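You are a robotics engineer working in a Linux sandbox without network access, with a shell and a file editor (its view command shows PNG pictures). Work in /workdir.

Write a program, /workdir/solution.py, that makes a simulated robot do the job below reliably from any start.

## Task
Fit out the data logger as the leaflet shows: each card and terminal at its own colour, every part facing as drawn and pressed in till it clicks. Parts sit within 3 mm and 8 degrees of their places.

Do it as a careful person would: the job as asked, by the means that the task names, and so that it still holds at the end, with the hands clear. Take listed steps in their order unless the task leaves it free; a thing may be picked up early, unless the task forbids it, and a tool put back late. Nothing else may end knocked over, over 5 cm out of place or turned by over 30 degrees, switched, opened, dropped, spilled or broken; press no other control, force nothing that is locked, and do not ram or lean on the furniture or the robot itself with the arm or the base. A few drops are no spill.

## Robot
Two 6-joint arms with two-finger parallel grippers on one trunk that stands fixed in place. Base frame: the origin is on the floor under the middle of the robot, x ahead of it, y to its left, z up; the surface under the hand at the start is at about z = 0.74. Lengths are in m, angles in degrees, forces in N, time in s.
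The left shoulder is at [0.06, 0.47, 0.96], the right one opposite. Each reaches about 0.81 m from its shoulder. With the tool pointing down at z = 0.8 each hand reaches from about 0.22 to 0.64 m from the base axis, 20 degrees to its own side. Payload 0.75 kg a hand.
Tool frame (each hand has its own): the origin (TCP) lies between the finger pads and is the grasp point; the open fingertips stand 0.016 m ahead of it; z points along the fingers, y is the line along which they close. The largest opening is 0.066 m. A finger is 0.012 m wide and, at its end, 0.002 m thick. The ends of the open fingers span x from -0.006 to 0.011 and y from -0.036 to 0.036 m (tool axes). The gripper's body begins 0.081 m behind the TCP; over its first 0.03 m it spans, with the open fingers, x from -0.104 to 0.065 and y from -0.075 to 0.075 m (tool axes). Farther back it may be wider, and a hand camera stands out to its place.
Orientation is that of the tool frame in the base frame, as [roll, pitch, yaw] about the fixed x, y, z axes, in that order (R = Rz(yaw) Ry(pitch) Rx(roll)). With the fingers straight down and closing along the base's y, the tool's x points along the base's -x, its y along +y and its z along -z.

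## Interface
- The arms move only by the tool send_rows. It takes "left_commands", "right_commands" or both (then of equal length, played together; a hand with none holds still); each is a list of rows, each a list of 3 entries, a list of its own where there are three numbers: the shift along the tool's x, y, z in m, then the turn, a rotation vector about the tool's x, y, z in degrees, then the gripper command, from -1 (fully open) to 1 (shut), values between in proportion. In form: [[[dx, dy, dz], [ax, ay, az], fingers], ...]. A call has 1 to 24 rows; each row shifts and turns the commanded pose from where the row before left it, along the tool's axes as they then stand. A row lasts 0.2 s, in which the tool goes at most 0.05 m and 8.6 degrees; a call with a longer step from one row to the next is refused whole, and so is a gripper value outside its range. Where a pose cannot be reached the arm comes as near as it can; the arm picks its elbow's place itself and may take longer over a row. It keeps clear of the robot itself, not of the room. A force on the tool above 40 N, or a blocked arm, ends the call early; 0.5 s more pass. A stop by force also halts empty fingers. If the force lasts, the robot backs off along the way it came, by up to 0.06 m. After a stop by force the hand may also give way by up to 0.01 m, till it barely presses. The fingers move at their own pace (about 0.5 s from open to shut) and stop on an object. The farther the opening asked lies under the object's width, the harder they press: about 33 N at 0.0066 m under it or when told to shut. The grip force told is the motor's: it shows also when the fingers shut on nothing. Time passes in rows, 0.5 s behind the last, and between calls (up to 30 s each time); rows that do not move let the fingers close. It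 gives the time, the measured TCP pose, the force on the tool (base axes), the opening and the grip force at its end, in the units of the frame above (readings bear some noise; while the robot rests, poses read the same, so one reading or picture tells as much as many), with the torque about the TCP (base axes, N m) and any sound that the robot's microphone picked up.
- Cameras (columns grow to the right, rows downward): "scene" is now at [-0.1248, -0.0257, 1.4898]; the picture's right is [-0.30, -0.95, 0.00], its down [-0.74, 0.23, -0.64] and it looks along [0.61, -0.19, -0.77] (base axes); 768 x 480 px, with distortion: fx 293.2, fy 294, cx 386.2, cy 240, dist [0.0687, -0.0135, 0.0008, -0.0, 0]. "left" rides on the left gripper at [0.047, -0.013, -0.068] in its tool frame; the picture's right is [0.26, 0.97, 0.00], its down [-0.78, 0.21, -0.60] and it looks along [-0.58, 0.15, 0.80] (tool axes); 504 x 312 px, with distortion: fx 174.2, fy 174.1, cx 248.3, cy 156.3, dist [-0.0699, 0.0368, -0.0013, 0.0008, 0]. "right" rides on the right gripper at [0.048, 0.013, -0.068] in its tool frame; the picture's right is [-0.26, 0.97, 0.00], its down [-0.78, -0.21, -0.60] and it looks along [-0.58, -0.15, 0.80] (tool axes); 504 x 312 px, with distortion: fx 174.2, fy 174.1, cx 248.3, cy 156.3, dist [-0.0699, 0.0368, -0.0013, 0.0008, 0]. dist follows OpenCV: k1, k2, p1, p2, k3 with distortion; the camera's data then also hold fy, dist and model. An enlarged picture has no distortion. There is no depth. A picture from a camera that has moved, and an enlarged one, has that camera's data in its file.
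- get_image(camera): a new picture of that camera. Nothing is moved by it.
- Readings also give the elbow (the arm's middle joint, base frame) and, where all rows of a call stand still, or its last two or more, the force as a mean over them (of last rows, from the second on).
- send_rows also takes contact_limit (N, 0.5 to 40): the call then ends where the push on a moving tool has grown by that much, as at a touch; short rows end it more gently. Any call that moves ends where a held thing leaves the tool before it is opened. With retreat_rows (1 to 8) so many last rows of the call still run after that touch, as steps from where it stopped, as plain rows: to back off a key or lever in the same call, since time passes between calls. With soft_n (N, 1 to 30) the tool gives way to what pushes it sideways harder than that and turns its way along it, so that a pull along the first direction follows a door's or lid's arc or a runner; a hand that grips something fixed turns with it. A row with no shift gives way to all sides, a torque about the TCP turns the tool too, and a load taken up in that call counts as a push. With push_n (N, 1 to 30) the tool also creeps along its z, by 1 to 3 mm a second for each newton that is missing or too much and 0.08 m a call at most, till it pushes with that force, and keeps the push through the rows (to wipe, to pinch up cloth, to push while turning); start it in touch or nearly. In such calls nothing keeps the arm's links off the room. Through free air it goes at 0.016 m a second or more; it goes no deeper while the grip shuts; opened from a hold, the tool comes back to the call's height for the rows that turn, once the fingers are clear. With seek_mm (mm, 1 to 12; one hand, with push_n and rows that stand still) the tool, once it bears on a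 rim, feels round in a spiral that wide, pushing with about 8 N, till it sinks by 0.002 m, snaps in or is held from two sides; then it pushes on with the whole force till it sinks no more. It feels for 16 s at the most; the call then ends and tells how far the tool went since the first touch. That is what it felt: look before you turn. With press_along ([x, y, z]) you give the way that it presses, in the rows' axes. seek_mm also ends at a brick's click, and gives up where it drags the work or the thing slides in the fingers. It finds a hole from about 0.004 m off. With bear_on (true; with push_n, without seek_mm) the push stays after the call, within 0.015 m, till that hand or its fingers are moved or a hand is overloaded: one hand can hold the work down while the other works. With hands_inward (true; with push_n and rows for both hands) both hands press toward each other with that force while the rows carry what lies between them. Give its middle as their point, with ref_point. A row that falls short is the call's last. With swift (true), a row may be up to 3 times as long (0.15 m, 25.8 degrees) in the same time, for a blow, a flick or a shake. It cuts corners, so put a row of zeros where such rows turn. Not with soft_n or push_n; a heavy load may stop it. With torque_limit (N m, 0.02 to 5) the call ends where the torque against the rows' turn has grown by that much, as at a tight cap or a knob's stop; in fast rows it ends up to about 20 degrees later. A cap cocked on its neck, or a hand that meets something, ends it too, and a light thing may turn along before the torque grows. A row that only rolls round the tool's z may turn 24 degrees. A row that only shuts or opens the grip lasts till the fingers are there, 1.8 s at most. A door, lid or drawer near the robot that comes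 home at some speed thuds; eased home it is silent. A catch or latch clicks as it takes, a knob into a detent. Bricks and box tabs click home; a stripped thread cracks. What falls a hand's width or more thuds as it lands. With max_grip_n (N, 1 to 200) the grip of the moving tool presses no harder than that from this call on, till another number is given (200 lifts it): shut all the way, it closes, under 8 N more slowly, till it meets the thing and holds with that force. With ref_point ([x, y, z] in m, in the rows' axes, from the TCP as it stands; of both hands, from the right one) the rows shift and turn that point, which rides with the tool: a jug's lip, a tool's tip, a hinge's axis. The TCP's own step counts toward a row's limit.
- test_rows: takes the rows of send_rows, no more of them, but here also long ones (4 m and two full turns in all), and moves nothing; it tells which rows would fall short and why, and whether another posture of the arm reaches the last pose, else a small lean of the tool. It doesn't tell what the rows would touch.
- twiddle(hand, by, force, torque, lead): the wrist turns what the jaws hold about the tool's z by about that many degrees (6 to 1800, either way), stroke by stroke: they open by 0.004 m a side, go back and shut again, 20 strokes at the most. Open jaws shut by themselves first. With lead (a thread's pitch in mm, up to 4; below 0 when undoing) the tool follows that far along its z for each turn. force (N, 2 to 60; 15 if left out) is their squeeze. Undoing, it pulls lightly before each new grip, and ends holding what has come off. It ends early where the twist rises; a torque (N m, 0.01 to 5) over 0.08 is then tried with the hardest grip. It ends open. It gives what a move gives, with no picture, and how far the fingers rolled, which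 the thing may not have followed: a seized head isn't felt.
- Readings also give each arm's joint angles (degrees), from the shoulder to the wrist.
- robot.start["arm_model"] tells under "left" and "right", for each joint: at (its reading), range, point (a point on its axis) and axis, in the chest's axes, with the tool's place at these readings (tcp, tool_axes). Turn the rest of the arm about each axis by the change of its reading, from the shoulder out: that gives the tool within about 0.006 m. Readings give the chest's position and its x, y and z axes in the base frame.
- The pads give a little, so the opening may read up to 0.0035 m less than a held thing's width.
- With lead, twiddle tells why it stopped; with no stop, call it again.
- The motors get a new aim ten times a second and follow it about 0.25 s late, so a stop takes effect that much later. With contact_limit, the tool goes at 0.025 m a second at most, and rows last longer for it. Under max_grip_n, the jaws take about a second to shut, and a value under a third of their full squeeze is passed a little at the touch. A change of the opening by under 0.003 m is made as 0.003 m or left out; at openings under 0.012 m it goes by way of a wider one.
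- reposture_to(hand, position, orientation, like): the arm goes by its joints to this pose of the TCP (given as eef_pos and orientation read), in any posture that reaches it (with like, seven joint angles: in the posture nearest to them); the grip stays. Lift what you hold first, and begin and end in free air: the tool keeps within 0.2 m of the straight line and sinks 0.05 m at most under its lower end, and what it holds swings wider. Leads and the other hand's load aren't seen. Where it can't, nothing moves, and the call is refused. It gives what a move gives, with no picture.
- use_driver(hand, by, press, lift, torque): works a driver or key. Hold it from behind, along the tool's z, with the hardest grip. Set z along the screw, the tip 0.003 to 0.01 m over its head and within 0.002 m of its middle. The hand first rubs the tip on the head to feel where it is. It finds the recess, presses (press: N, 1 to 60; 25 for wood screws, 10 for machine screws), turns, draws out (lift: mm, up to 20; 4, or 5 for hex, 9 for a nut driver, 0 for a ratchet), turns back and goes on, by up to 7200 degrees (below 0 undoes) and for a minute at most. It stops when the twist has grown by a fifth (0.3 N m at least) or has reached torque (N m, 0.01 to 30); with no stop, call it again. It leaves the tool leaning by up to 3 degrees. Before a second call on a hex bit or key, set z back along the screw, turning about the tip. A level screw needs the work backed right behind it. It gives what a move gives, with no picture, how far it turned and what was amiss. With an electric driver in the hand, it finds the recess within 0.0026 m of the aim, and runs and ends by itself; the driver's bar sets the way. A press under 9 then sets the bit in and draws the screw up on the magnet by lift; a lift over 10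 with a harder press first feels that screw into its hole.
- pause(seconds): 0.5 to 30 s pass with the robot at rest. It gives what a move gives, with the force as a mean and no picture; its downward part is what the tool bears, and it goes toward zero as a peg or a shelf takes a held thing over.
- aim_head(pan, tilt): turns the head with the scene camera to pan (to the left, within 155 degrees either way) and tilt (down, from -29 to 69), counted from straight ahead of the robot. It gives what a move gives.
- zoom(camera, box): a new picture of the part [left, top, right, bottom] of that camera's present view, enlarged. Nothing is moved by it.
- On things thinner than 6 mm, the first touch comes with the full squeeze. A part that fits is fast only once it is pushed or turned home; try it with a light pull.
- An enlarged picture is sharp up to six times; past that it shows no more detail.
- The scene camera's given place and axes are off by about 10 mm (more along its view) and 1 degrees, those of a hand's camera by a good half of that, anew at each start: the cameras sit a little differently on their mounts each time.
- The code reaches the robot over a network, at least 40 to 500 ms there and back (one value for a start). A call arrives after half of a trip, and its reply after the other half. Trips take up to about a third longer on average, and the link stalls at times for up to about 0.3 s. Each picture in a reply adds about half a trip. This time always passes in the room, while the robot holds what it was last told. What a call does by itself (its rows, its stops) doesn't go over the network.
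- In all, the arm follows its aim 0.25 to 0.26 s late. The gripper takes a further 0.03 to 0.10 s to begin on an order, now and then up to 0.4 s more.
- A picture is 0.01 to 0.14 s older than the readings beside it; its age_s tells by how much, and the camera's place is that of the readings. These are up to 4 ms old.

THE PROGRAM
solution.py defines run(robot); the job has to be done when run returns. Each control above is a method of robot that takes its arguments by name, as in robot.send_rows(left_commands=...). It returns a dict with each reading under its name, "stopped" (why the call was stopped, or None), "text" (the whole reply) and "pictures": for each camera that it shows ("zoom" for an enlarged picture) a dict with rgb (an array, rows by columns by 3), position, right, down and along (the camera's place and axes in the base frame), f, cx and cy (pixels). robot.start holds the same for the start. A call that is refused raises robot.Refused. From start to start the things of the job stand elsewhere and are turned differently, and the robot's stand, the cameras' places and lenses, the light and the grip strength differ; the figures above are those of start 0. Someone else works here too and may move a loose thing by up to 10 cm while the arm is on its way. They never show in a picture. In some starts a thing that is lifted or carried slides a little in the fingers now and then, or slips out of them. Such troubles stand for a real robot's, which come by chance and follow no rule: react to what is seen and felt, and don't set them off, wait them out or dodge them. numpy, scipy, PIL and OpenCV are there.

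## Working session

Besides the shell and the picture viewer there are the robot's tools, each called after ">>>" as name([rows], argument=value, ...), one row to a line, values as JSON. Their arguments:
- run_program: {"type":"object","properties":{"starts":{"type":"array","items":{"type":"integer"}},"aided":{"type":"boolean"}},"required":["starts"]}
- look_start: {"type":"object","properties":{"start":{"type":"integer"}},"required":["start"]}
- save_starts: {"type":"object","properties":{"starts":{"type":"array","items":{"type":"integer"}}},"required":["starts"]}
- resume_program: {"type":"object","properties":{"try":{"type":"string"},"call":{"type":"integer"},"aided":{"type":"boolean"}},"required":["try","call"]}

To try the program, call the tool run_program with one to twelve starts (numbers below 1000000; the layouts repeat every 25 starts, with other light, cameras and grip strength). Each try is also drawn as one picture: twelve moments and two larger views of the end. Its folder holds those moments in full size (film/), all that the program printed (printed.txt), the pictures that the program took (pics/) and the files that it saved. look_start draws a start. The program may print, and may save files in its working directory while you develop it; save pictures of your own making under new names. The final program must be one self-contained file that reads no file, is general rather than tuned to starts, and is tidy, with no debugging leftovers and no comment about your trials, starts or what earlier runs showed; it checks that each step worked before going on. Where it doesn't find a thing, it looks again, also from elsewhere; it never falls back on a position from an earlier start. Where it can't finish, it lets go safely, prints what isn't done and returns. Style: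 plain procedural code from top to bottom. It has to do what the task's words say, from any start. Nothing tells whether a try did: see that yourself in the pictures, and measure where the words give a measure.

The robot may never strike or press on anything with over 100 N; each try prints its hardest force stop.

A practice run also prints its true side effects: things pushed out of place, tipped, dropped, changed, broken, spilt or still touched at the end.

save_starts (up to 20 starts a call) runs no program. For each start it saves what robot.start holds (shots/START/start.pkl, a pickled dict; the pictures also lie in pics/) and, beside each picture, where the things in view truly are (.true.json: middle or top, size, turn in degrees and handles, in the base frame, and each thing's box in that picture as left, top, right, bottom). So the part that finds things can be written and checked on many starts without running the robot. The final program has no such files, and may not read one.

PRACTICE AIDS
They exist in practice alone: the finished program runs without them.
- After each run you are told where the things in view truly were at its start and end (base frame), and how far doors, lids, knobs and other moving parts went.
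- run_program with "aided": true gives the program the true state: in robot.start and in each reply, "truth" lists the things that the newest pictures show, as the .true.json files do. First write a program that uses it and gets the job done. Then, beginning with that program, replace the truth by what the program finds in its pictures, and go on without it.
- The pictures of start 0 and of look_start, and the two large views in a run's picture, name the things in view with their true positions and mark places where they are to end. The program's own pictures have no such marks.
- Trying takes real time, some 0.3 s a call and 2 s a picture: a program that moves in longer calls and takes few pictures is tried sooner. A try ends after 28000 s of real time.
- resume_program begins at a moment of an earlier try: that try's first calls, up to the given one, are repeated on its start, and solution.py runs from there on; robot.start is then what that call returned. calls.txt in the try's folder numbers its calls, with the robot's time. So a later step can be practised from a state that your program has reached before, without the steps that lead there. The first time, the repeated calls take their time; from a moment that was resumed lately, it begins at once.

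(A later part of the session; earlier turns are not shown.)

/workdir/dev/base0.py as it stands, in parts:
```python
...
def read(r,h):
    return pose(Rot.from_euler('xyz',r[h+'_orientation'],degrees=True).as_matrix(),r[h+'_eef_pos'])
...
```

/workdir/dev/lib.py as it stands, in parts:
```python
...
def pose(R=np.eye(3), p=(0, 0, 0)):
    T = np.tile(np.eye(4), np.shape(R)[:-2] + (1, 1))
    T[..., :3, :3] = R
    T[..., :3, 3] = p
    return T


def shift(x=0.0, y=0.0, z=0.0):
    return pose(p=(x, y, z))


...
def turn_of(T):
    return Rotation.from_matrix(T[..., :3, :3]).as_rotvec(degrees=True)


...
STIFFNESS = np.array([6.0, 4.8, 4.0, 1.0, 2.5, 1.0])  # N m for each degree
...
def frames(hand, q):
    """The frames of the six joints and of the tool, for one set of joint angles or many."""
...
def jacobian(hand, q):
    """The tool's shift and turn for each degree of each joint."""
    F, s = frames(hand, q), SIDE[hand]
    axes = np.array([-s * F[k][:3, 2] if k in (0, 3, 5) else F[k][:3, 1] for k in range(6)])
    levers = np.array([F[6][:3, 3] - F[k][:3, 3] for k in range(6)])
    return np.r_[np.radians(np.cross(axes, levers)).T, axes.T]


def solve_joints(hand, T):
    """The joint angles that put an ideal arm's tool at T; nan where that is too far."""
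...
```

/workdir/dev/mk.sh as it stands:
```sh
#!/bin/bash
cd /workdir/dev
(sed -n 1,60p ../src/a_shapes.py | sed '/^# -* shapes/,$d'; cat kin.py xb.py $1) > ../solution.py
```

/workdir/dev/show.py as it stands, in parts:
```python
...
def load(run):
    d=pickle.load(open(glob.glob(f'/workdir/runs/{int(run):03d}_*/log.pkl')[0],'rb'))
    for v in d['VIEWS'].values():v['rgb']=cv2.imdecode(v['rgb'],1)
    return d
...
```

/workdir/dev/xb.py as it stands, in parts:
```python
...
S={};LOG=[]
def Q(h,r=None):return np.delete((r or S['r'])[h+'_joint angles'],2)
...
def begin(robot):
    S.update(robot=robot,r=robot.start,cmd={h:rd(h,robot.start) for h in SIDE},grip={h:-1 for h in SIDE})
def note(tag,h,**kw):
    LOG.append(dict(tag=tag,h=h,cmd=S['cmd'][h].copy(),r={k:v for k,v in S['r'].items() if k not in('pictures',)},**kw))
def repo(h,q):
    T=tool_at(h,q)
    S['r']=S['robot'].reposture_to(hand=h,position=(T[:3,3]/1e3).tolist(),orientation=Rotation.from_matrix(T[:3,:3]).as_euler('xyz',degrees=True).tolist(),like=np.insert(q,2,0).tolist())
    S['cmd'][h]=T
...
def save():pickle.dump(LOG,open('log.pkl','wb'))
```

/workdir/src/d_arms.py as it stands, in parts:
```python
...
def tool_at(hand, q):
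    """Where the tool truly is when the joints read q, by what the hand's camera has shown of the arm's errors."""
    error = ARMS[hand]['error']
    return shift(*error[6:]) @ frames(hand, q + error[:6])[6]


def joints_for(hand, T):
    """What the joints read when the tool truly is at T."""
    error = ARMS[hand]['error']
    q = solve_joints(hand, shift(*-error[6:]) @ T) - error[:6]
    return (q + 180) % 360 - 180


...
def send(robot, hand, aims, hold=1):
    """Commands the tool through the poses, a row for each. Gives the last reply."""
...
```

```bash
cd /workdir/dev; cat > e5.py <<'E'
import pickle,sys,glob
exec(open('lib.py').read())
np.set_printoptions(precision=2,suppress=True,linewidth=200)
L=pickle.load(open(glob.glob(f'../runs/{int(sys.argv[1]):03d}*/log.pkl')[0],'rb'))
print(L[0]['r']['text'])
last=None
for l in L:
    h=l['h'];r=l['r']
    T=pose(Rotation.from_euler('xyz',r[h+'_orientation'],degrees=True).as_matrix(),np.array(r[h+'_eef_pos'])*1e3)
    q=solve_joints(h,T);c=solve_joints(h,l['cmd']);J=jacobian(h,q)
    tau=-(np.degrees(J[:3]).T@np.array(r[h+'_force'])/1000+J[3:].T@np.array(r[h+'_torque']))
    d=q+tau/STIFFNESS-c
    if l['tag']!=last:print(l['tag']);last=l['tag']
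    print(' lag',c-q,'aim-cmd',d,'cart',J@d)
E
python3 e5.py 15 | cut -c1-150 | awk 'NR<80'
```

```text
t: 4.1
left_eef_pos: [0.5417, 0.004, 0.9866]
left_orientation: [165.8, -50.0, 12.5]
left_force: [-4.1, 6.8, -0.8]
left_mean force: [-4.35, 6.2, -0.24]
left_torque: [0.01, 0.11, 0.08]
left_gripper_width: 0.0659
left_grasp_force: 0.1
left_joint angles: [54.1, 45.7, 0.0, 47.3, -44.5, 56.5, -105.0]
left_elbow: [0.21, 0.2621, 1.1269]
right_eef_pos: [0.4237, -0.2974, 1.0064]
right_orientation: [-179.6, -0.9, -179.8]
right_force: [-2.3, -0.2, -1.1]
right_mean force: [-1.59, -0.99, -1.17]
right_torque: [0.01, -0.1, -0.01]
right_gripper_width: 0.0659
right_grasp_force: 0.1
right_joint angles: [25.4, 9.6, 0.0, 88.1, 0.0, 83.4, 25.2]
right_elbow: [0.158, -0.4231, 1.2459]
left joints allow a turn about the tool's z of: [70.0, -280.0]
chest position: [-0.0002, -0.0001, 0.9599]
chest axes: [[1.0, 0.0, 0.0], [0.0, 1.0, 0.0], [0.0, 0.0, 1.0]]
head pan, tilt: [-17.4, 50.5]
still
 lag [-0.07 -0.66 -0.35 -0.54 -0.47 -0.05] aim-cmd [ 0.31  0.58 -0.03  0.39 -0.15 -0.  ] cart [-2.91 -3.81 -7.05  0.12  0.58 -0.4 ]
 lag [-0.06 -0.68 -0.31 -0.55 -0.48 -0.03] aim-cmd [ 0.22  0.68  0.05  0.45 -0.01 -0.02] cart [-2.44 -2.53 -9.1   0.34  0.79 -0.22]
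 lag [-0.06 -0.72 -0.23 -0.57 -0.5   0.01] aim-cmd [ 0.17  0.73  0.01  0.42  0.09 -0.06] cart [-1.96 -1.84 -9.43  0.45  0.81 -0.12]
 lag [-0.04 -0.68 -0.34 -0.58 -0.34 -0.01] aim-cmd [ 0.11  0.58  0.05  0.35 -0.07 -0.01] cart [-1.4  -1.69 -7.74  0.28  0.63 -0.15]
 lag [-0.03 -0.7  -0.31 -0.59 -0.35  0.01] aim-cmd [ 0.05  0.68  0.08  0.4  -0.02 -0.01] cart [-1.03 -1.03 -9.25  0.38  0.76 -0.05]
 lag [-0.03 -0.74 -0.24 -0.6  -0.36  0.03] aim-cmd [ 0.14  0.78  0.08  0.51  0.03 -0.1 ] cart [ -1.95  -1.78 -10.64   0.5    0.92  -0.16]
step0.05 x1
 lag [-0.08 -0.91  0.55 -0.66 -0.84  0.56] aim-cmd [ 0.1   1.09 -0.37  0.79  0.93 -0.59] cart [ -1.94   0.09 -12.81   1.14   1.39   0.22]
 lag [-0.06 -0.83  0.3  -0.64 -0.64  0.53] aim-cmd [ 0.07  1.09 -0.1   0.82  0.69 -0.54] cart [ -1.96   0.06 -14.37   1.15   1.47   0.12]
 lag [-0.06 -0.8   0.21 -0.58 -0.7   0.46] aim-cmd [-0.    0.88 -0.12  0.53  0.75 -0.52] cart [ -1.     1.22 -11.27   1.16   1.13   0.23]
 lag [-0.06 -0.83  0.21 -0.57 -0.7   0.5 ] aim-cmd [-0.04  1.03 -0.05  0.6   0.78 -0.5 ] cart [ -0.86   1.67 -13.7    1.3    1.33   0.3 ]
 lag [-0.08 -0.96  0.37 -0.58 -0.73  0.51] aim-cmd [ 0.04  1.17 -0.24  0.66  0.73 -0.52] cart [ -1.3    0.31 -14.03   1.2    1.33   0.18]
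 lag [-0.08 -0.99  0.38 -0.58 -0.75  0.56] aim-cmd [ 0.07  1.09 -0.31  0.63  0.74 -0.6 ] cart [ -1.39   0.05 -12.58   1.17   1.21   0.11]
 lag [-0.05 -0.89  0.15 -0.53 -0.64  0.47] aim-cmd [ 0.11  0.93 -0.16  0.55  0.54 -0.48] cart [ -1.76  -0.51 -11.4    1.     1.07  -0.01]
 lag [-0.05 -0.89  0.11 -0.51 -0.6   0.43] aim-cmd [ 0.12  0.88 -0.15  0.47  0.52 -0.5 ] cart [ -1.7   -0.5  -10.67   1.02   0.97  -0.04]
 lag [-0.05 -0.89  0.09 -0.52 -0.62  0.49] aim-cmd [-0.01  0.92 -0.11  0.42  0.57 -0.48] cart [ -0.62   0.88 -11.47   1.13   1.     0.13]
 lag [-0.06 -0.95  0.13 -0.5  -0.61  0.47] aim-cmd [ 0.14  1.02 -0.12  0.59  0.53 -0.47] cart [ -2.04  -0.73 -12.79   1.07   1.18  -0.03]
 lag [-0.06 -0.95  0.11 -0.49 -0.59  0.44] aim-cmd [ 0.08  0.91 -0.19  0.38  0.49 -0.46] cart [ -1.11  -0.25 -10.47   1.     0.88  -0.  ]
 lag [-0.06 -0.98  0.14 -0.5  -0.62  0.51] aim-cmd [ 0.08  1.09 -0.13  0.53  0.51 -0.52] cart [ -1.41  -0.26 -13.31   1.18   1.15  -0.02]
 lag [-0.06 -0.98  0.13 -0.5  -0.62  0.51] aim-cmd [ 0.09  1.01 -0.14  0.53  0.56 -0.5 ] cart [ -1.55  -0.2  -12.38   1.12   1.11   0.02]
 lag [-0.05 -0.93  0.03 -0.48 -0.57  0.47] aim-cmd [-0.02  1.02  0.02  0.46  0.58 -0.49] cart [ -0.78   1.16 -13.55   1.3    1.17   0.15]
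 lag [-0.05 -0.94  0.01 -0.47 -0.55  0.45] aim-cmd [ 0.17  0.99 -0.01  0.58  0.45 -0.46] cart [ -2.4   -1.01 -13.08   1.07   1.19  -0.11]
 lag [-0.05 -0.94 -0.   -0.46 -0.55  0.44] aim-cmd [ 0.17  1.05  0.07  0.68  0.5  -0.42] cart [ -2.74  -0.84 -14.6    1.14   1.37  -0.04]
step0.15 x1
 lag [-0.05 -1.07  0.42 -0.71 -0.78  0.73] aim-cmd [-0.01  1.07 -0.31  0.72  0.96 -0.71] cart [ -1.12   1.31 -12.82   1.33   1.35   0.27]
 lag [-0.05 -1.07  0.4  -0.7  -0.76  0.7 ] aim-cmd [ 0.17  1.23 -0.38  0.82  0.56 -0.74] cart [ -2.31  -1.77 -13.88   1.12   1.33  -0.2 ]
 lag [-0.04 -1.09  0.44 -0.71 -0.77  0.73] aim-cmd [ 0.02  1.13 -0.51  0.57  0.6  -0.78] cart [ -0.52  -0.31 -11.32   1.13   1.    -0.06]
 lag [-0.05 -1.07 -0.08 -0.47 -0.42  0.3 ] aim-cmd [-0.1   1.14  0.33  0.44  0.76 -0.38] cart [ -0.67   3.06 -17.32   1.68   1.49   0.42]
 lag [-0.08 -1.15  0.04 -0.45 -0.56  0.3 ] aim-cmd [ 0.05  1.25  0.18  0.56  0.8  -0.34] cart [ -1.85   1.49 -17.76   1.58   1.57   0.33]
 lag [-0.05 -1.06 -0.14 -0.46 -0.42  0.33] aim-cmd [ 0.02  1.11  0.3   0.51  0.59 -0.38] cart [ -1.57   1.44 -16.71   1.5    1.44   0.19]
 lag [-0.07 -1.17  0.05 -0.47 -0.58  0.37] aim-cmd [-0.05  1.35  0.17  0.53  0.77 -0.39] cart [ -0.98   2.19 -18.79   1.69   1.59   0.38]
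 lag [-0.04 -1.13 -0.05 -0.48 -0.42  0.36] aim-cmd [-0.04  1.35  0.3   0.63  0.59 -0.38] cart [ -1.31   1.68 -19.7    1.62   1.68   0.25]
 lag [-0.06 -1.19  0.09 -0.48 -0.58  0.39] aim-cmd [-0.01  1.25  0.05  0.5   0.75 -0.41] cart [ -1.07   1.64 -16.71   1.53   1.43   0.31]
 lag [-0.03 -1.15 -0.   -0.51 -0.46  0.46] aim-cmd [-0.02  1.34  0.2   0.58  0.58 -0.51] cart [ -1.19   1.4  -18.81   1.66   1.56   0.15]
 lag [-0.01 -1.07 -0.14 -0.49 -0.41  0.43] aim-cmd [ 0.01  1.    0.13  0.42  0.43 -0.45] cart [ -1.03   0.81 -13.77   1.28   1.13   0.04]
 lag [-0.01 -1.11 -0.01 -0.53 -0.46  0.5 ] aim-cmd [ 0.13  1.06 -0.23  0.47  0.09 -0.49] cart [ -1.4   -2.15 -11.64   0.83   0.86  -0.35]
 lag [ 0.   -1.1   0.01 -0.54 -0.45  0.47] aim-cmd [ 0.01  1.08 -0.21  0.34  0.15 -0.5 ] cart [ -0.23  -0.74 -11.87   0.98   0.81  -0.19]
 lag [ 0.   -1.09  0.06 -0.57 -0.49  0.52] aim-cmd [ 0.18  1.13 -0.18  0.66  0.22 -0.52] cart [ -2.26  -2.3  -13.36   0.92   1.13  -0.32]
 lag [ 0.   -1.13  0.19 -0.61 -0.55  0.59] aim-cmd [ 0.07  1.1  -0.39  0.47  0.25 -0.62] cart [ -0.71  -1.44 -11.15   0.93   0.84  -0.26]
 lag [ 0.   -1.13  0.23 -0.63 -0.58  0.63] aim-cmd [ 0.02  1.13 -0.37  0.55  0.34 -0.6 ] cart [ -0.58  -0.83 -11.99   0.96   0.98  -0.13]
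step0.5 x1
 lag [-0.1  -1.19  0.87 -0.75 -1.18  0.79] aim-cmd [ 0.12  1.38 -0.73  0.91  1.2  -0.78] cart [ -1.99  -0.22 -14.04   1.32   1.53   0.26]
 lag [-0.14 -1.19  0.45 -0.59 -0.84  0.49] aim-cmd [ 0.01  1.27 -0.3   0.57  1.02 -0.47] cart [ -1.02   1.46 -14.9    1.43   1.39   0.43]
 lag [-0.1  -1.13  0.3  -0.56 -0.75  0.45] aim-cmd [-0.04  1.18 -0.1   0.53  1.03 -0.46] cart [ -0.84   2.46 -15.22   1.54   1.42   0.51]
 lag [-0.1  -1.13  0.35 -0.59 -0.78  0.49] aim-cmd [ 0.21  1.   -0.53  0.51  0.55 -0.48] cart [-1.92 -1.96 -9.52  0.79  0.86 -0.1 ]
 lag [-0.14 -1.25  0.32 -0.51 -0.71  0.33] aim-cmd [ 0.13  1.45  0.01  0.74  1.02 -0.38] cart [ -2.66   0.96 -19.54   1.66   1.82   0.39]
 lag [-0.14 -1.26  0.42 -0.55 -0.77  0.41] aim-cmd [ 0.28  1.22 -0.6   0.51  0.45 -0.42] cart [ -2.33  -3.08 -11.47   0.8    0.92  -0.2 ]
 lag [-0.14 -1.25  0.5  -0.6  -0.83  0.49] aim-cmd [ 0.24  1.28 -0.6   0.64  0.61 -0.49] cart [ -2.32  -2.4  -12.53   0.92   1.11  -0.08]
 lag [-0.13 -1.29  0.67 -0.66 -0.92  0.6 ] aim-cmd [ 0.16  1.33 -0.7   0.65  0.8  -0.64] cart [ -1.68  -1.35 -12.72   1.11   1.15   0.04]
 lag [-0.12 -1.3   0.77 -0.7  -0.98  0.69] aim-cmd [ 0.27  1.31 -0.83  0.8   0.81 -0.68] cart [ -2.62  -2.64 -11.85   0.94   1.18  -0.08]
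 lag [-0.14 -1.35  0.93 -0.76 -1.07  0.78] aim-cmd [ 0.19  1.52 -0.83  0.89  1.02 -0.79] cart [ -2.2   -1.44 -14.69   1.26   1.45   0.08]
 lag [-0.1  -1.2   0.52 -0.68 -0.76  0.61] aim-cmd [ 0.1   1.36 -0.27  0.88  0.96 -0.64] cart [ -2.26   0.33 -16.7    1.44   1.66   0.23]
 lag [-0.13 -1.26  0.7  -0.69 -0.95  0.66] aim-cmd [ 0.05  1.37 -0.48  0.78  1.19 -0.67] cart [ -1.52   1.22 -15.39   1.5    1.55   0.43]
 lag [-0.08 -1.17  0.29 -0.61 -0.63  0.52] aim-cmd [ 0.04  1.32 -0.04  0.8   0.87 -0.5 ] cart [ -1.93   1.23 -17.68   1.49   1.69   0.33]
 lag [-0.1  -1.26  0.5  -0.63 -0.82  0.59] aim-cmd [ 0.12  1.47 -0.24  0.84  1.   -0.63] cart [ -2.44   0.46 -18.19   1.6    1.73   0.26]
```

```bash
cd /workdir/dev; cat > e6.py <<'E'
import pickle,sys,glob
exec(open('lib.py').read())
np.set_printoptions(precision=2,suppress=True,linewidth=200)
L=pickle.load(open(glob.glob(f'../runs/{int(sys.argv[1]):03d}*/log.pkl')[0],'rb'))
last=None
for l in L:
    h=l['h'];r=l['r']
    if l['tag'] not in sys.argv[2:]:continue
    T=pose(Rotation.from_euler('xyz',r[h+'_orientation'],degrees=True).as_matrix(),np.array(r[h+'_eef_pos'])*1e3)
    q=solve_joints(h,T);c=solve_joints(h,l['cmd']);qq=np.delete(r[h+'_joint angles'],2)
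    if l['tag']!=last:print(l['tag']);last=l['tag']
    print(qq,'lag',c-qq,'fk-read',(frames(h,qq)[6]-T)[:3,3].round(1),'T-cmd',(T-l['cmd'])[:3,3].round(1),turn_of(T@inv(l['cmd'])).round(1),np.array(r[h+'_elbow'])*1e3)
E
python3 e6.py 15 "step0.15 x1" "step0.5 x1" updown repo| cut -c1-190
```

```text
step0.15 x1
[  54.1   46.2   46.5  -44.4   56.8 -105.7] lag [-0.1  -1.2   0.53 -0.61 -0.82  0.72] fk-read [-0.1 -0.4 -0.6] T-cmd [ -1.2  -0.  -11.8] [1.1 1.2 0.1] [ 211.1  261.  1124.8]
[  54.1   46.2   46.5  -44.4   56.8 -105.7] lag [-0.1  -1.2   0.55 -0.63 -0.84  0.75] fk-read [-0.1 -0.4 -0.3] T-cmd [ -1.2  -0.  -11.9] [1.1 1.2 0.1] [ 211.1  261.  1124.8]
[  54.1   46.2   46.5  -44.4   56.8 -105.7] lag [-0.1  -1.19  0.58 -0.64 -0.86  0.77] fk-read [-0.2 -0.4 -0.2] T-cmd [ -1.1  -0.  -11.9] [1.1 1.2 0.1] [ 211.1  261.  1124.8]
[  54.1   46.2   47.   -44.6   56.4 -105.3] lag [-0.1  -1.19  0.1  -0.45 -0.48  0.39] fk-read [-0.1 -0.6 -0.1] T-cmd [ -1.3   0.1 -14.4] [1.1 1.2 0.1] [ 211.3  261.1 1124.1]
[  54.1   46.2   47.   -44.6   56.4 -105.3] lag [-0.1  -1.19  0.13 -0.47 -0.5   0.42] fk-read [-0.  -0.6  0.2] T-cmd [ -1.4   0.1 -14.6] [1.2 1.2 0.2] [ 211.3  261.1 1124.1]
[  54.1   46.2   47.   -44.6   56.4 -105.3] lag [-0.1  -1.19  0.15 -0.48 -0.52  0.44] fk-read [-0.  -0.7  0.4] T-cmd [ -1.4   0.2 -14.6] [1.2 1.2 0.1] [ 211.3  261.1 1124.1]
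[  54.    46.2   47.1  -44.6   56.4 -105.3] lag [ 0.   -1.19  0.08 -0.49 -0.53  0.46] fk-read [ 0.6  0.3 -0. ] T-cmd [ -1.3   0.2 -14.8] [1.3 1.2 0.1] [ 211.3  261.1 1124.1]
[  54.    46.2   47.1  -44.6   56.3 -105.2] lag [ 0.   -1.19  0.1  -0.5  -0.45  0.39] fk-read [0.5 0.1 0.3] T-cmd [ -1.2   0.1 -14.8] [1.2 1.2 0.1] [ 211.3  261.1 1124.1]
[  54.    46.2   47.1  -44.6   56.3 -105.2] lag [ 0.   -1.18  0.13 -0.52 -0.47  0.41] fk-read [0.5 0.  0.4] T-cmd [ -1.2   0.2 -14.8] [1.3 1.2 0.1] [ 211.3  261.1 1124.1]
[  54.    46.2   47.2  -44.6   56.3 -105.2] lag [ 0.   -1.18  0.05 -0.53 -0.49  0.43] fk-read [ 0.3  0.2 -0.1] T-cmd [ -1.1   0.2 -14.8] [1.3 1.2 0. ] [ 211.3  261.1 1124.1]
[  54.    46.2   47.2  -44.6   56.3 -105.2] lag [ 0.   -1.18  0.08 -0.54 -0.51  0.46] fk-read [ 0.3 -0.1 -0. ] T-cmd [ -1.1   0.5 -14.8] [1.3 1.2 0. ] [ 211.3  261.1 1124.1]
[  54.    46.2   47.2  -44.7   56.3 -105.2] lag [ 0.   -1.18  0.1  -0.46 -0.53  0.48] fk-read [0.3 0.1 0.1] T-cmd [ -1.    0.4 -14.5] [1.3 1.2 0. ] [ 212.1  260.9 1123.9]
[  54.    46.3   47.1  -44.7   56.3 -105.2] lag [ 0.   -1.28  0.23 -0.47 -0.55  0.5 ] fk-read [ 0.4 -0.1 -0.5] T-cmd [ -0.9   0.4 -14.3] [1.2 1.2 0.1] [ 212.1  260.9 1123.9]
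[  54.    46.3   47.1  -44.7   56.3 -105.2] lag [ 0.   -1.27  0.25 -0.48 -0.57  0.52] fk-read [ 0.4 -0.1 -0.7] T-cmd [ -0.9   0.4 -13.9] [1.2 1.2 0.1] [ 212.1  260.9 1123.9]
[  54.    46.3   47.1  -44.7   56.3 -105.2] lag [ 0.   -1.27  0.28 -0.5  -0.59  0.55] fk-read [ 0.3 -0.  -0.8] T-cmd [ -0.8   0.3 -13.7] [1.2 1.2 0.1] [ 212.1  260.9 1123.9]
[  54.    46.3   47.   -44.7   56.3 -105.2] lag [ 0.   -1.27  0.4  -0.51 -0.61  0.57] fk-read [ 0.5 -0.2 -0.2] T-cmd [ -0.8   0.3 -13.4] [1.2 1.2 0.1] [ 212.1  260.9 1123.9]
step0.5 x1
[  54.1   46.3   46.1  -44.3   57.1 -105.7] lag [-0.1  -1.29  0.98 -0.74 -1.16  0.78] fk-read [ 0.2 -0.3 -0.3] T-cmd [ -1.3  -0.1 -10.6] [1.1 1.2 0.3] [ 210.9  261.  1124.1]
[  54.1   46.3   46.6  -44.5   56.7 -105.4] lag [-0.1  -1.29  0.57 -0.59 -0.83  0.55] fk-read [ 0.5  0.  -0.2] T-cmd [ -1.7  -0.5 -12.8] [1.1 1.2 0.2] [ 210.9  261.  1124.1]
[  54.1   46.3   46.7  -44.6   56.6 -105.3] lag [-0.1  -1.28  0.55 -0.53 -0.79  0.53] fk-read [ 0.4 -0.4  0.1] T-cmd [ -1.5  -0.1 -13. ] [1.1 1.2 0.2] [ 210.9  261.  1124.1]
[  54.1   46.3   46.7  -44.6   56.6 -105.3] lag [-0.1  -1.28  0.64 -0.57 -0.86  0.61] fk-read [ 0.4 -0.4  0.3] T-cmd [ -1.5  -0.1 -12.7] [1.1 1.2 0.2] [ 210.9  261.  1124.1]
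[  54.1   46.3   47.   -44.7   56.4 -105. ] lag [-0.1  -1.27  0.42 -0.52 -0.72  0.39] fk-read [0.5 0.2 0.4] T-cmd [ -1.7  -0.6 -14. ] [1.1 1.2 0.2] [ 210.9  261.  1124.1]
[  54.1   46.3   47.1  -44.7   56.4 -105. ] lag [-0.1  -1.26  0.4  -0.56 -0.78  0.46] fk-read [ 0.2  0.4 -0.2] T-cmd [ -1.6  -0.6 -13.6] [1.1 1.2 0.2] [ 210.9  261.  1124.1]
[  54.1   46.3   47.   -44.7   56.4 -105. ] lag [-0.1  -1.25  0.59 -0.6  -0.84  0.54] fk-read [0.4 0.2 0.5] T-cmd [ -1.6  -0.6 -13.1] [1.1 1.2 0.2] [ 210.9  261.  1124.1]
[  54.1   46.4   47.   -44.7   56.3 -105. ] lag [-0.1  -1.35  0.67 -0.65 -0.81  0.62] fk-read [ 0.4 -0.1 -0.5] T-cmd [ -1.5  -0.7 -12.6] [1.1 1.2 0.2] [ 210.9  261.  1124.1]
[  54.1   46.4   47.   -44.7   56.3 -105. ] lag [-0.1  -1.34  0.75 -0.69 -0.87  0.69] fk-read [ 0.3 -0.1 -0.4] T-cmd [ -1.4  -0.7 -12.2] [1.1 1.2 0.2] [ 210.9  261.  1124.1]
[  54.1   46.4   47.   -44.8   56.3 -105. ] lag [-0.1  -1.33  0.83 -0.64 -0.93  0.77] fk-read [ 0.4  0.2 -0.1] T-cmd [ -1.4  -0.9 -11.8] [1.1 1.2 0.2] [ 210.9  261.  1124.1]
[  54.1   46.4   47.2  -44.9   56.1 -104.8] lag [-0.1  -1.32  0.71 -0.58 -0.79  0.65] fk-read [ 0.5 -0.2  0. ] T-cmd [ -1.4  -0.6 -12.4] [1.1 1.2 0.1] [ 210.9  261.  1124.1]
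[  54.1   46.4   47.3  -44.9   56.1 -104.8] lag [-0.1  -1.32  0.69 -0.62 -0.86  0.73] fk-read [ 0.4  0.  -0.4] T-cmd [ -1.5  -0.6 -12.2] [1.1 1.2 0.2] [ 210.9  261.  1124.1]
[  54.1   46.4   47.5  -45.    55.9 -104.5] lag [-0.1  -1.31  0.57 -0.57 -0.72  0.5 ] fk-read [ 0.3 -0.4  0.4] T-cmd [ -1.4  -0.3 -13.4] [1.1 1.2 0.1] [ 212.   261.  1124.1]
[  54.1   46.4   47.6  -45.    55.9 -104.5] lag [-0.1  -1.3   0.55 -0.61 -0.78  0.58] fk-read [ 0.2 -0.2 -0. ] T-cmd [ -1.4  -0.3 -13.2] [1.2 1.2 0.2] [ 212.   261.  1124.1]
[  54.1   46.4   47.6  -45.    55.9 -104.5] lag [-0.1  -1.29  0.63 -0.65 -0.84  0.66] fk-read [ 0.2 -0.3  0.1] T-cmd [ -1.4  -0.2 -12.8] [1.2 1.2 0.2] [ 212.   261.  1124.1]
[  54.1   46.4   47.6  -45.    55.9 -104.5] lag [-0.1  -1.28  0.71 -0.7  -0.9   0.73] fk-read [ 0.1 -0.2  0.2] T-cmd [ -1.3  -0.3 -12.4] [1.2 1.2 0.2] [ 212.   261.  1124.1]
updown
[  54.    47.7   42.8  -43.    58.9 -108.2] lag [ 0.  -2.7  4.2 -2.  -2.9  3.2] fk-read [ 0.2  0.1 -0.5] T-cmd [ 0.8 -2.3 -8.8] [1.8 1.7 0.1] [ 214.   258.  1118.2]
[  54.    47.6   42.9  -43.    58.8 -108.2] lag [ 0.  -2.6  4.1 -2.  -2.8  3.2] fk-read [ 0.1 -0.2  0.2] T-cmd [ 0.8 -2.1 -9. ] [1.8 1.7 0. ] [ 214.   258.  1118.2]
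[  54.    47.6   42.9  -42.9   58.9 -108.3] lag [ 0.  -2.6  4.1 -2.1 -2.9  3.3] fk-read [ 0.1  0.  -0.7] T-cmd [ 0.6 -2.1 -8.4] [ 1.8  1.7 -0. ] [ 214.   258.  1118.2]
[  54.    47.6   42.7  -43.    59.1 -108.2] lag [ 0.  -2.6  4.3 -2.  -3.1  3.2] fk-read [ 0.3 -0.1 -0.5] T-cmd [ 0.7 -1.6 -7.2] [1.8 1.6 0.2] [ 214.   258.  1119.1]
[  54.    47.5   42.9  -43.    58.9 -108.3] lag [ 0.  -2.5  4.1 -2.  -2.9  3.3] fk-read [ 0.2 -0.1 -0.3] T-cmd [ 0.6 -1.8 -7.4] [1.8 1.6 0.1] [ 214.   258.  1119.1]
[  54.    47.5   43.8  -43.2   58.7 -107.9] lag [ 0.  -2.5  3.2 -1.8 -2.7  2.9] fk-read [ 0.4 -0.  -0.3] T-cmd [ -0.3  -0.6 -13.1] [2.2 2.  0.2] [ 214.   259.  1118.9]
[  54.    47.4   43.3  -43.1   58.9 -108.1] lag [ 0.  -2.4  3.7 -1.9 -2.9  3.1] fk-read [ 0.   0.1 -0.6] T-cmd [ 0.4 -1.1 -8.6] [1.9 1.8 0.1] [ 213.   258.9 1118.9]
[  54.    47.4   43.9  -43.3   58.6 -107.7] lag [ 0.  -2.4  3.1 -1.7 -2.6  2.7] fk-read [ 0.3 -0.  -0.6] T-cmd [ -0.1  -0.6 -12. ] [2.  1.9 0.2] [ 213.   258.9 1118.9]
[  54.    47.3   44.6  -43.4   58.3 -107.4] lag [ 0.  -2.3  2.4 -1.6 -2.3  2.4] fk-read [ 0.4  0.  -0.5] T-cmd [ -0.8  -0.1 -15.3] [2.2 2.  0.2] [ 212.9  259.  1119.9]
[  54.    47.1   43.7  -43.1   58.7 -108. ] lag [ 0.  -2.1  3.3 -1.9 -2.7  3. ] fk-read [ 0.3 -0.1 -0.8] T-cmd [-0.3 -0.7 -7.5] [1.8 1.7 0. ] [ 212.9  259.  1121.1]
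repo
[  54.    47.1   46.8  -44.5   56.6 -105.4] lag [ 0.  -2.1  0.2 -0.5 -0.6  0.4] fk-read [ 0.3 -0.2 -0.2] T-cmd [ -0.7   0.4 -24.4] [1.8 1.7 0.2] [ 213.   259.  1121.1]
[  54.    47.1   46.9  -44.6   56.5 -105.3] lag [ 0.  -2.   0.1 -0.4 -0.5  0.3] fk-read [ 0.3 -0.2 -0.5] T-cmd [ -0.6   0.4 -23.3] [1.7 1.7 0.1] [ 213.   259.  1121.1]
[  54.    47.    47.2  -44.7   56.2 -105. ] lag [ 0.  -1.8 -0.2 -0.3 -0.2 -0. ] fk-read [ 0.2 -0.3 -0.1] T-cmd [ -0.6   0.4 -22.9] [1.5 1.5 0.1] [ 213.   260.1 1121. ]
[  54.    47.    47.3  -44.8   56.1 -104.9] lag [ 0.  -1.7 -0.3 -0.2 -0.1 -0.1] fk-read [ 0.2 -0.2 -0.3] T-cmd [ -0.7   0.3 -22. ] [1.4 1.4 0.2] [ 213.   260.1 1121. ]
[  54.    46.9   47.6  -44.9   55.9 -104.7] lag [ 0.  -1.5 -0.6 -0.1  0.1 -0.3] fk-read [0.4 0.1 0.1] T-cmd [ -1.    0.2 -21.7] [1.3 1.4 0.2] [ 213.   260.1 1121. ]
[  54.    46.9   47.7  -45.    55.8 -104.6] lag [ 0.  -1.4 -0.7  0.   0.2 -0.4] fk-read [0.6 0.1 0.1] T-cmd [ -1.1   0.2 -21. ] [1.2 1.3 0.2] [ 213.   260.1 1121. ]
[  54.    46.9   47.7  -44.9   55.8 -104.6] lag [ 0.  -1.3 -0.7 -0.1  0.2 -0.4] fk-read [ 0.5 -0.1 -0.2] T-cmd [ -1.3   0.4 -19.7] [1.2 1.3 0.2] [ 213.1  259.9 1122.3]
[  54.    46.9   47.4  -44.9   56.1 -104.9] lag [ 0.  -1.2 -0.4 -0.1 -0.1 -0.1] fk-read [ 0.4 -0.4 -0.8] T-cmd [ -0.9   1.  -16.3] [1.2 1.1 0.2] [ 213.1  259.9 1122.3]
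[  54.    46.9   47.4  -45.    56.2 -104.9] lag [ 0.  -1.1 -0.4  0.  -0.2 -0.1] fk-read [ 0.5  0.2 -0.7] T-cmd [ -0.9   1.  -15.1] [1.2 1.  0.2] [ 213.1  259.9 1122.3]
[  54.    46.9   47.4  -45.1   56.1 -104.7] lag [ 0.  -1.  -0.4  0.1 -0.1 -0.3] fk-read [ 0.5 -0.  -0.3] T-cmd [ -0.8   1.  -13.9] [1.  0.9 0.3] [ 213.1  259.9 1122.3]
```

```bash
cd /workdir/dev; python3 e6.py 15 "step1.5 x1" "step0.05 x16" "step0.15 x8" "step0.5 x3"| cut -c1-160 | sed 's/fk-read \[[^]]*\]//' | awk 'NR%17==1 || NR%2==0'
```

```text
step1.5 x1
[  54.1   46.4   46.8  -44.5   56.6 -105.4] lag [-0.1  -1.38  0.45 -0.63 -0.79  0.63]  T-cmd [ -1.5  -0.  -14.7] [1.3 1.3 0.1] [ 211.8  
[  54.1   46.4   47.4  -44.7   56.2 -105. ] lag [-0.1  -1.34  0.35 -0.69 -0.77  0.69]  T-cmd [ -1.7   0.1 -15.5] [1.4 1.5 0.1] [ 211.8  
[  54.1   46.4   47.9  -45.1   55.7 -104.4] lag [-0.1  -1.29  0.33 -0.55 -0.64  0.56]  T-cmd [ -1.4  -0.2 -14.9] [1.2 1.3 0. ] [ 211.8  
[  54.1   46.5   48.2  -45.2   55.3 -104.1] lag [-0.1  -1.33  0.5  -0.72 -0.61  0.72]  T-cmd [ -1.   -0.3 -13. ] [1.1 1.2 0. ] [ 211.8  
[  54.1   46.5   48.7  -45.5   55.  -103.5] lag [-0.1  -1.26  0.45 -0.68 -0.67  0.57]  T-cmd [ -1.2  -0.  -13.1] [1.1 1.2 0.1] [ 211.9  
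[  54.    46.5   49.6  -45.9   54.6 -102.9] lag [ 0.   -1.19 -0.01 -0.55 -0.62  0.43]  T-cmd [ -1.6   0.8 -15.3] [1.3 1.3 0.2] [ 211.9  
[  54.    46.5   49.7  -46.1   54.2 -102.6] lag [ 0.   -1.11  0.31 -0.62 -0.57  0.59]  T-cmd [ -1.3   0.4 -12.6] [1.1 1.2 0.1] [ 211.9  261
[  54.    46.5   50.2  -46.5   53.9 -101.9] lag [ 0.   -1.02  0.22 -0.49 -0.61  0.34]  T-cmd [ -1.3   0.9 -12.2] [1.  1.1 0.2] [ 211.9  261
step0.05 x16
[  53.9   46.4   47.1  -44.6   56.3 -105.4] lag [ 0.1  -1.38  0.17 -0.54 -0.5   0.65]  T-cmd [  0.2   1.3 -16.4] [1.4 1.3 0.1] [ 212.   
[  53.9   46.4   47.2  -44.6   56.2 -105.4] lag [ 0.1  -1.36  0.34 -0.68 -0.61  0.89]  T-cmd [  0.2   1.4 -14.9] [1.4 1.4 0.2] [ 212.   
[  53.9   46.3   47.3  -44.6   56.2 -105.3] lag [ 0.1  -1.24  0.5  -0.82 -0.81  1.04]  T-cmd [  0.2   1.5 -13.2] [1.4 1.4 0.1] [ 212.   
[  53.9   46.3   47.3  -44.7   56.2 -105.3] lag [ 0.1  -1.21  0.76 -0.86 -1.01  1.29]  T-cmd [  0.3   1.5 -11.4] [1.5 1.3 0.2] [ 212.  2
[  53.9   46.3   47.3  -44.7   56.2 -105.3] lag [ 0.1  -1.18  1.01 -1.   -1.2   1.53]  T-cmd [ 0.3  1.5 -9.7] [1.4 1.3 0.1] [ 212.  262.
[  53.9   46.3   47.3  -44.7   56.2 -105.3] lag [ 0.1  -1.15  1.26 -1.14 -1.4   1.78]  T-cmd [ 0.3  1.5 -7.9] [1.4 1.3 0.1] [ 212.  262.
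[  53.9   46.3   47.3  -44.7   56.2 -105.3] lag [ 0.1  -1.12  1.5  -1.28 -1.59  2.02]  T-cmd [ 0.3  1.5 -6.3] [1.4 1.3 0.1] [ 212.  262.
[  53.9   46.2   47.4  -44.7   56.1 -105.3] lag [ 0.1  -0.98  1.64 -1.42 -1.68  2.27]  T-cmd [ 0.3  1.7 -4.9] [1.5 1.3 0.1] [ 212.  262.
step0.15 x8
[  53.9   46.2   45.   -43.5   58.1 -107.1] lag [ 0.1  -1.19  2.2  -1.6  -2.25  2.29]  T-cmd [-0.1  1.8 -3.6] [1.3 1.4 0.3] [ 212.1  262
[  53.9   46.2   44.9  -43.6   57.9 -106.9] lag [ 0.1  -1.15  2.7  -1.71 -2.36  2.46]  T-cmd [ 0.3  0.9 -0.3] [1.1 1.3 0.3] [ 212.1  262
[  54.    46.3   44.9  -43.7   57.7 -106.8] lag [ 0.   -1.22  3.09 -1.82 -2.46  2.73]  T-cmd [ 0.1 -0.1  1.8] [0.9 1.2 0.1] [ 212.1  260
[  54.    46.3   45.1  -43.8   57.5 -106.6] lag [ 0.   -1.17  3.27 -1.93 -2.55  2.89]  T-cmd [ 0.3 -0.4  2.8] [0.9 1.  0.2] [ 212.1  260
[  54.    46.4   45.2  -43.9   57.3 -106.4] lag [ 0.   -1.22  3.54 -2.05 -2.64  3.06]  T-cmd [ 0.2 -0.6  3.9] [0.9 1.  0.2] [ 212.1  260
[  54.    46.5   45.5  -44.2   57.  -106. ] lag [ 0.   -1.27  3.6  -1.96 -2.63  3.03]  T-cmd [ 0.5 -0.5  3.6] [0.9 1.  0.2] [ 212.  261.
[  54.    46.6   45.6  -44.3   57.  -105.8] lag [ 0.   -1.31  3.86 -2.07 -2.92  3.19]  T-cmd [ 0.2 -0.8  4.5] [0.9 1.  0.2] [ 212.1  259
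[  54.    47.    45.5  -44.3   56.7 -105.7] lag [ 0.   -1.65  4.3  -2.29 -2.9   3.46]  T-cmd [ 0.8 -1.9  3.5] [1.  1.2 0.1] [ 213.2  259
step0.5 x3
[  54.    47.9   41.5  -42.9   59.3 -108.5] lag [ 0.   -2.86  6.   -2.36 -3.68  3.96]  T-cmd [ 1.8 -3.3 -0.4] [1.3 1.3 0.1] [ 214.   258
[  54.    47.9   42.6  -43.2   58.7 -107.7] lag [ 0.   -2.82  5.39 -2.32 -3.46  3.63]  T-cmd [ 1.5 -3.1 -3.6] [1.5 1.5 0.2] [ 214.   258.1 
[  54.    47.9   44.1  -43.6   57.9 -106.9] lag [ 0.   -2.76  4.36 -2.19 -3.03  3.29]  T-cmd [ 0.9 -2.4 -9.2] [1.8 1.7 0.2] [ 214.   258
[  54.    47.8   44.3  -43.8   57.5 -106.6] lag [ 0.   -2.6   4.62 -2.25 -2.99  3.44]  T-cmd [ 1.2 -2.8 -5.9] [1.5 1.6 0.1] [ 214.   258
[  54.    47.8   44.8  -44.1   57.2 -106.1] lag [ 0.   -2.53  4.57 -2.22 -3.04  3.4 ]  T-cmd [ 1.2 -2.6 -4.6] [1.5 1.5 0.1] [ 214.   258
[  54.    47.7   45.8  -44.4   56.8 -105.7] lag [ 0.   -2.35  4.   -2.19 -3.    3.46]  T-cmd [ 0.7 -1.7 -7.3] [1.8 1.7 0.1] [ 214.   258.  
[  54.    47.7   46.4  -44.8   56.2 -104.9] lag [ 0.   -2.27  3.82 -2.06 -2.74  3.11]  T-cmd [ 0.5 -1.9 -6.8] [1.6 1.6 0.1] [ 214.   258.  
[  54.    47.7   46.7  -44.9   55.9 -104.7] lag [ 0.   -2.18  3.92 -2.23 -2.78  3.37]  T-cmd [ 0.6 -1.8 -4.6] [1.5 1.5 0.1] [ 214.   258
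```

```bash
cd /workdir/dev; cat > x7.py <<'E'
def run(robot):
    begin(robot)
    h='right'
    q0=np.array([0,0,90,0,9,0.]);T0=tool_at(h,q0)
    def series(tag,f,n=16):
        repo(h,q0);X=[]
        for k in range(n):
            f(k);note(tag,h);X.append((joints_for(h,S['cmd'][h])-Q(h))[[0,3,5]])
        g=(joints_for(h,shift(y=1)@T0)-q0)
        X=np.array(X);print(tag,'gain',g[[0,3,5]].round(2));print('   q4',(X[:,1]/g[3]).round(1));print('   q6',(X[:,2]/g[5]).round(1))
    for s,m in ((0.04,5),(0.1,1),(0.2,1),(0.5,1),(1,1),(0.1,10),(0.3,5)):
        series('y%g x%d'%(s,m),lambda k:send(h,[shift(y=s*j)@S['cmd'][h] for j in range(1,m+1)],2),22)
    for s,m in ((0.2,1),(1,1),(3,1)):
        series('x%g x%d'%(s,m),lambda k:send(h,[shift(x=-s*j)@S['cmd'][h] for j in range(1,m+1)],2),22)
    save();print(' '*3500+'.')
E
./mk.sh x7.py
```

```text
(no output)
```

>>> run_program(starts=[0])

```text
start 0: the program ran to its end; ended at 388 s after 230 calls; force stops 0; side effects: none; picture: runs/016_start0/film.png
truly, at the start (base frame, m): power card middle [0.543, 0.137, 0.785], turned -90.0 degrees; processor card middle [0.543, 0.217, 0.785], turned -90.0 degrees; input card middle [0.543, 0.097, 0.785], turned -90.0 degrees; memory card middle [0.543, 0.177, 0.785], turned -90.0 degrees; card retainer middle [0.563, -0.31, 0.753], turned -121.0 degrees; radio module middle [0.524, -0.189, 0.76], turned 52.0 degrees; two way terminal middle [0.266, -0.13, 0.746], turned -87.0 degrees; three way terminal middle [0.428, -0.148, 0.754], turned 142.0 degrees; four way terminal middle [0.443, -0.279, 0.754], turned 50.0 degrees; red work t-shirt middle [0.527, -0.512, 0.784], its own corners (two of the hem, then the upper outer ends) [[0.433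, -0.52, 0.743], [0.537, -0.494, 0.742], [0.446, -0.637, 0.752], [0.459, -0.453, 0.741]], the middle of its top edge [0.636, -0.544, 0.744], 12% lying open; logger chassis middle [0.543, -0.045, 0.793], turned -90.0 degrees; logger assembly jig middle [0.535, -0.045, 0.755], turned -90.0 degrees; yellow bench cloth middle [0.738, 0.645, 0.764], its own corners [[0.802, 0.673, 0.742], [0.807, 0.585, 0.761], [0.679, 0.571, 0.754], [0.803, 0.756, 0.741]], 17% lying open
truly, at the end (base frame, m): power card middle [0.543, 0.137, 0.785], turned -90.0 degrees; processor card middle [0.543, 0.217, 0.785], turned -90.0 degrees; input card middle [0.543, 0.097, 0.785], turned -90.0 degrees; memory card middle [0.543, 0.177, 0.785], turned -90.0 degrees; card retainer middle [0.563, -0.31, 0.753], turned -121.0 degrees; radio module middle [0.524, -0.189, 0.76], turned 52.0 degrees; two way terminal middle [0.266, -0.13, 0.746], turned -87.0 degrees; three way terminal middle [0.428, -0.148, 0.754], turned 142.0 degrees; four way terminal middle [0.443, -0.279, 0.754], turned 50.0 degrees; yellow bench cloth middle [0.738, 0.645, 0.764], its own corners [[0.802, 0.673, 0.742], [0.807, 0.585, 0.761], [0.679, 0.571, 0.754], [0.803, 0.756, 0.741]], 17% lying open; red work t-shirt middle [0.527, -0.512, 0.784], its own corners (two of the hem, then the upper outer ends) [[0.433, -0.52, 0.743], [0.537, -0.494, 0.742], [0.446, -0.637, 0.752], [0.459, -0.453, 0.741]], the middle of its top edge [0.636, -0.544, 0.744], 12% lying open
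                                                                                                                                                                                                                                                                                                                                                                                                                                                                                                                                                                                                                                                                                                                                                                                                                                                                                                                                                                                                                                                                                                                                                                                                                                                                                                                                                                                                                                                                                                                                                                                                                                                                                                                                                                                                                                                                                                                                                                                                                                                                                                                                                                                                                                                                                                                                                                                                                                                                                                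                                                                                                  .
```

```bash
cd /workdir; cut -c1-170 runs/016_start0/printed.txt | head -32
```

```text
y0.04 x5 gain [ 0.16 -1.    1.02]
   q4 [0.7 0.9 1.1 1.4 1.6 1.8 2.  2.2 2.4 2.6 2.8 3.  3.2 3.4 3.6 3.8 4.  4.2 4.4 4.6 4.8 5. ]
   q6 [0.6 0.8 1.  1.3 1.5 1.7 1.9 2.1 2.3 2.5 2.7 2.9 3.1 3.3 3.5 3.7 3.9 4.1 4.3 4.5 4.7 4.9]
y0.1 x1 gain [ 0.16 -1.    1.02]
   q4 [ 1.2  1.2  1.3  0.6  0.7  1.2  0.3  0.4  0.5  0.6  0.  -0.3  0.1 -0.7 -0.6 -0.2 -0.1  0.1  0.2  0.3  0.7  0.8]
   q6 [ 1.3  1.3  1.4  0.7  0.8  1.1  0.5  0.6  0.7  0.8  0.  -0.3  0.  -0.5 -0.4 -0.2 -0.1  0.   0.1  0.2  0.6  0.7]
y0.2 x1 gain [ 0.16 -1.    1.02]
   q4 [1.  0.5 0.7 0.9 1.1 0.7 0.9 1.1 1.3 1.5 0.6 0.8 1.  1.2 1.6 1.  1.2 1.1 1.1 0.8 0.7 0.6]
   q6 [1.  0.6 0.8 1.  1.2 0.8 1.  1.2 1.4 1.6 0.6 0.8 1.  1.2 1.5 1.1 1.3 1.2 1.1 0.8 0.8 0.8]
y0.5 x1 gain [ 0.16 -1.    1.02]
   q4 [0.8 0.9 1.4 1.3 0.9 0.9 0.4 0.7 0.9 1.4 1.4 0.7 0.7 0.6 1.1 0.9 1.7 1.4 0.6 0.6 1.1 1.2]
   q6 [0.7 1.1 1.6 1.4 1.  1.  0.4 0.7 1.  1.5 1.5 0.9 0.9 0.6 1.1 1.  1.6 1.5 0.8 0.8 1.2 1.3]
y1 x1 gain [ 0.16 -1.    1.02]
   q4 [1.1 1.  0.8 1.1 0.6 0.1 0.3 0.6 1.1 1.  0.1 0.7 1.  1.4 0.7 0.4 0.4 1.3 0.1 1.1 1.  1.6]
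   q6 [1.2 1.1 0.9 1.1 0.7 0.2 0.3 0.8 1.1 1.1 0.1 0.7 1.1 1.4 0.9 0.4 0.5 1.4 0.  0.9 1.2 1.8]
y0.1 x10 gain [ 0.16 -1.    1.02]
   q4 [0.6 0.3 0.4 1.5 1.2 1.4 0.6 0.5 1.  0.8 0.8 1.4 0.4 1.  0.5 0.7 0.2 1.1 1.5 0.4 0.8 1.2]
   q6 [0.7 0.3 0.3 1.5 1.3 1.4 0.6 0.7 1.1 0.8 0.9 1.4 0.6 1.1 0.6 0.7 0.3 1.  1.5 0.4 1.  1.3]
y0.3 x5 gain [ 0.16 -1.    1.02]
   q4 [ 0.9  0.2  0.4  1.1 -0.1  1.5  0.7  0.7  0.4 -0.1  0.7  0.8  0.8  1.4  1.2  1.4  0.9  0.2  0.8  0.9  1.   1.4]
   q6 [ 1.   0.3  0.5  1.2  0.1  1.5  0.8  0.8  0.5 -0.1  0.8  0.8  0.8  1.5  1.3  1.6  0.9  0.2  0.8  1.1  1.1  1.5]
x0.2 x1 gain [ 0.16 -1.    1.02]
   q4 [ 0.5  0.5  0.5  0.6  0.6  0.6  0.6  0.6  0.6  0.6 -0.2  0.2 -0.   0.1 -0.  -0.   0.7  1.2  0.6  0.6  0.6  0.6]
   q6 [ 0.5  0.5  0.5  0.5  0.5  0.5  0.6  0.6  0.5  0.5 -0.1  0.2  0.1  0.1  0.1  0.1  0.6  1.2  0.7  0.7  0.7  0.7]
x1 x1 gain [ 0.16 -1.    1.02]
   q4 [ 0.8  0.8  1.1  1.   0.8  0.7  0.6  1.1  1.1  0.3  0.4  1.   1.   1.   0.1 -0.  -0.1 -0.1  0.5  0.5  0.5  0.5]
   q6 [0.7 0.7 1.2 1.1 0.9 0.7 0.5 1.1 1.1 0.3 0.4 1.  1.  1.  0.1 0.  0.  0.  0.5 0.5 0.4 0.4]
x3 x1 gain [ 0.16 -1.    1.02]
   q4 [ 1.3  1.3  1.5  1.1  1.1  0.5 -0.1 -0.  -0.4  0.7  0.7  1.3  0.5  1.   0.7  0.2 -0.   0.2 -0.   0.2 -0.   0.5]
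   q6 [ 1.3  1.4  1.5  1.3  1.2  0.6  0.  -0.1 -0.4  0.6  0.6  1.4  0.6  1.1  0.9  0.2  0.   0.3  0.1  0.2  0.   0.6]
                                                                                                                                                                          
```

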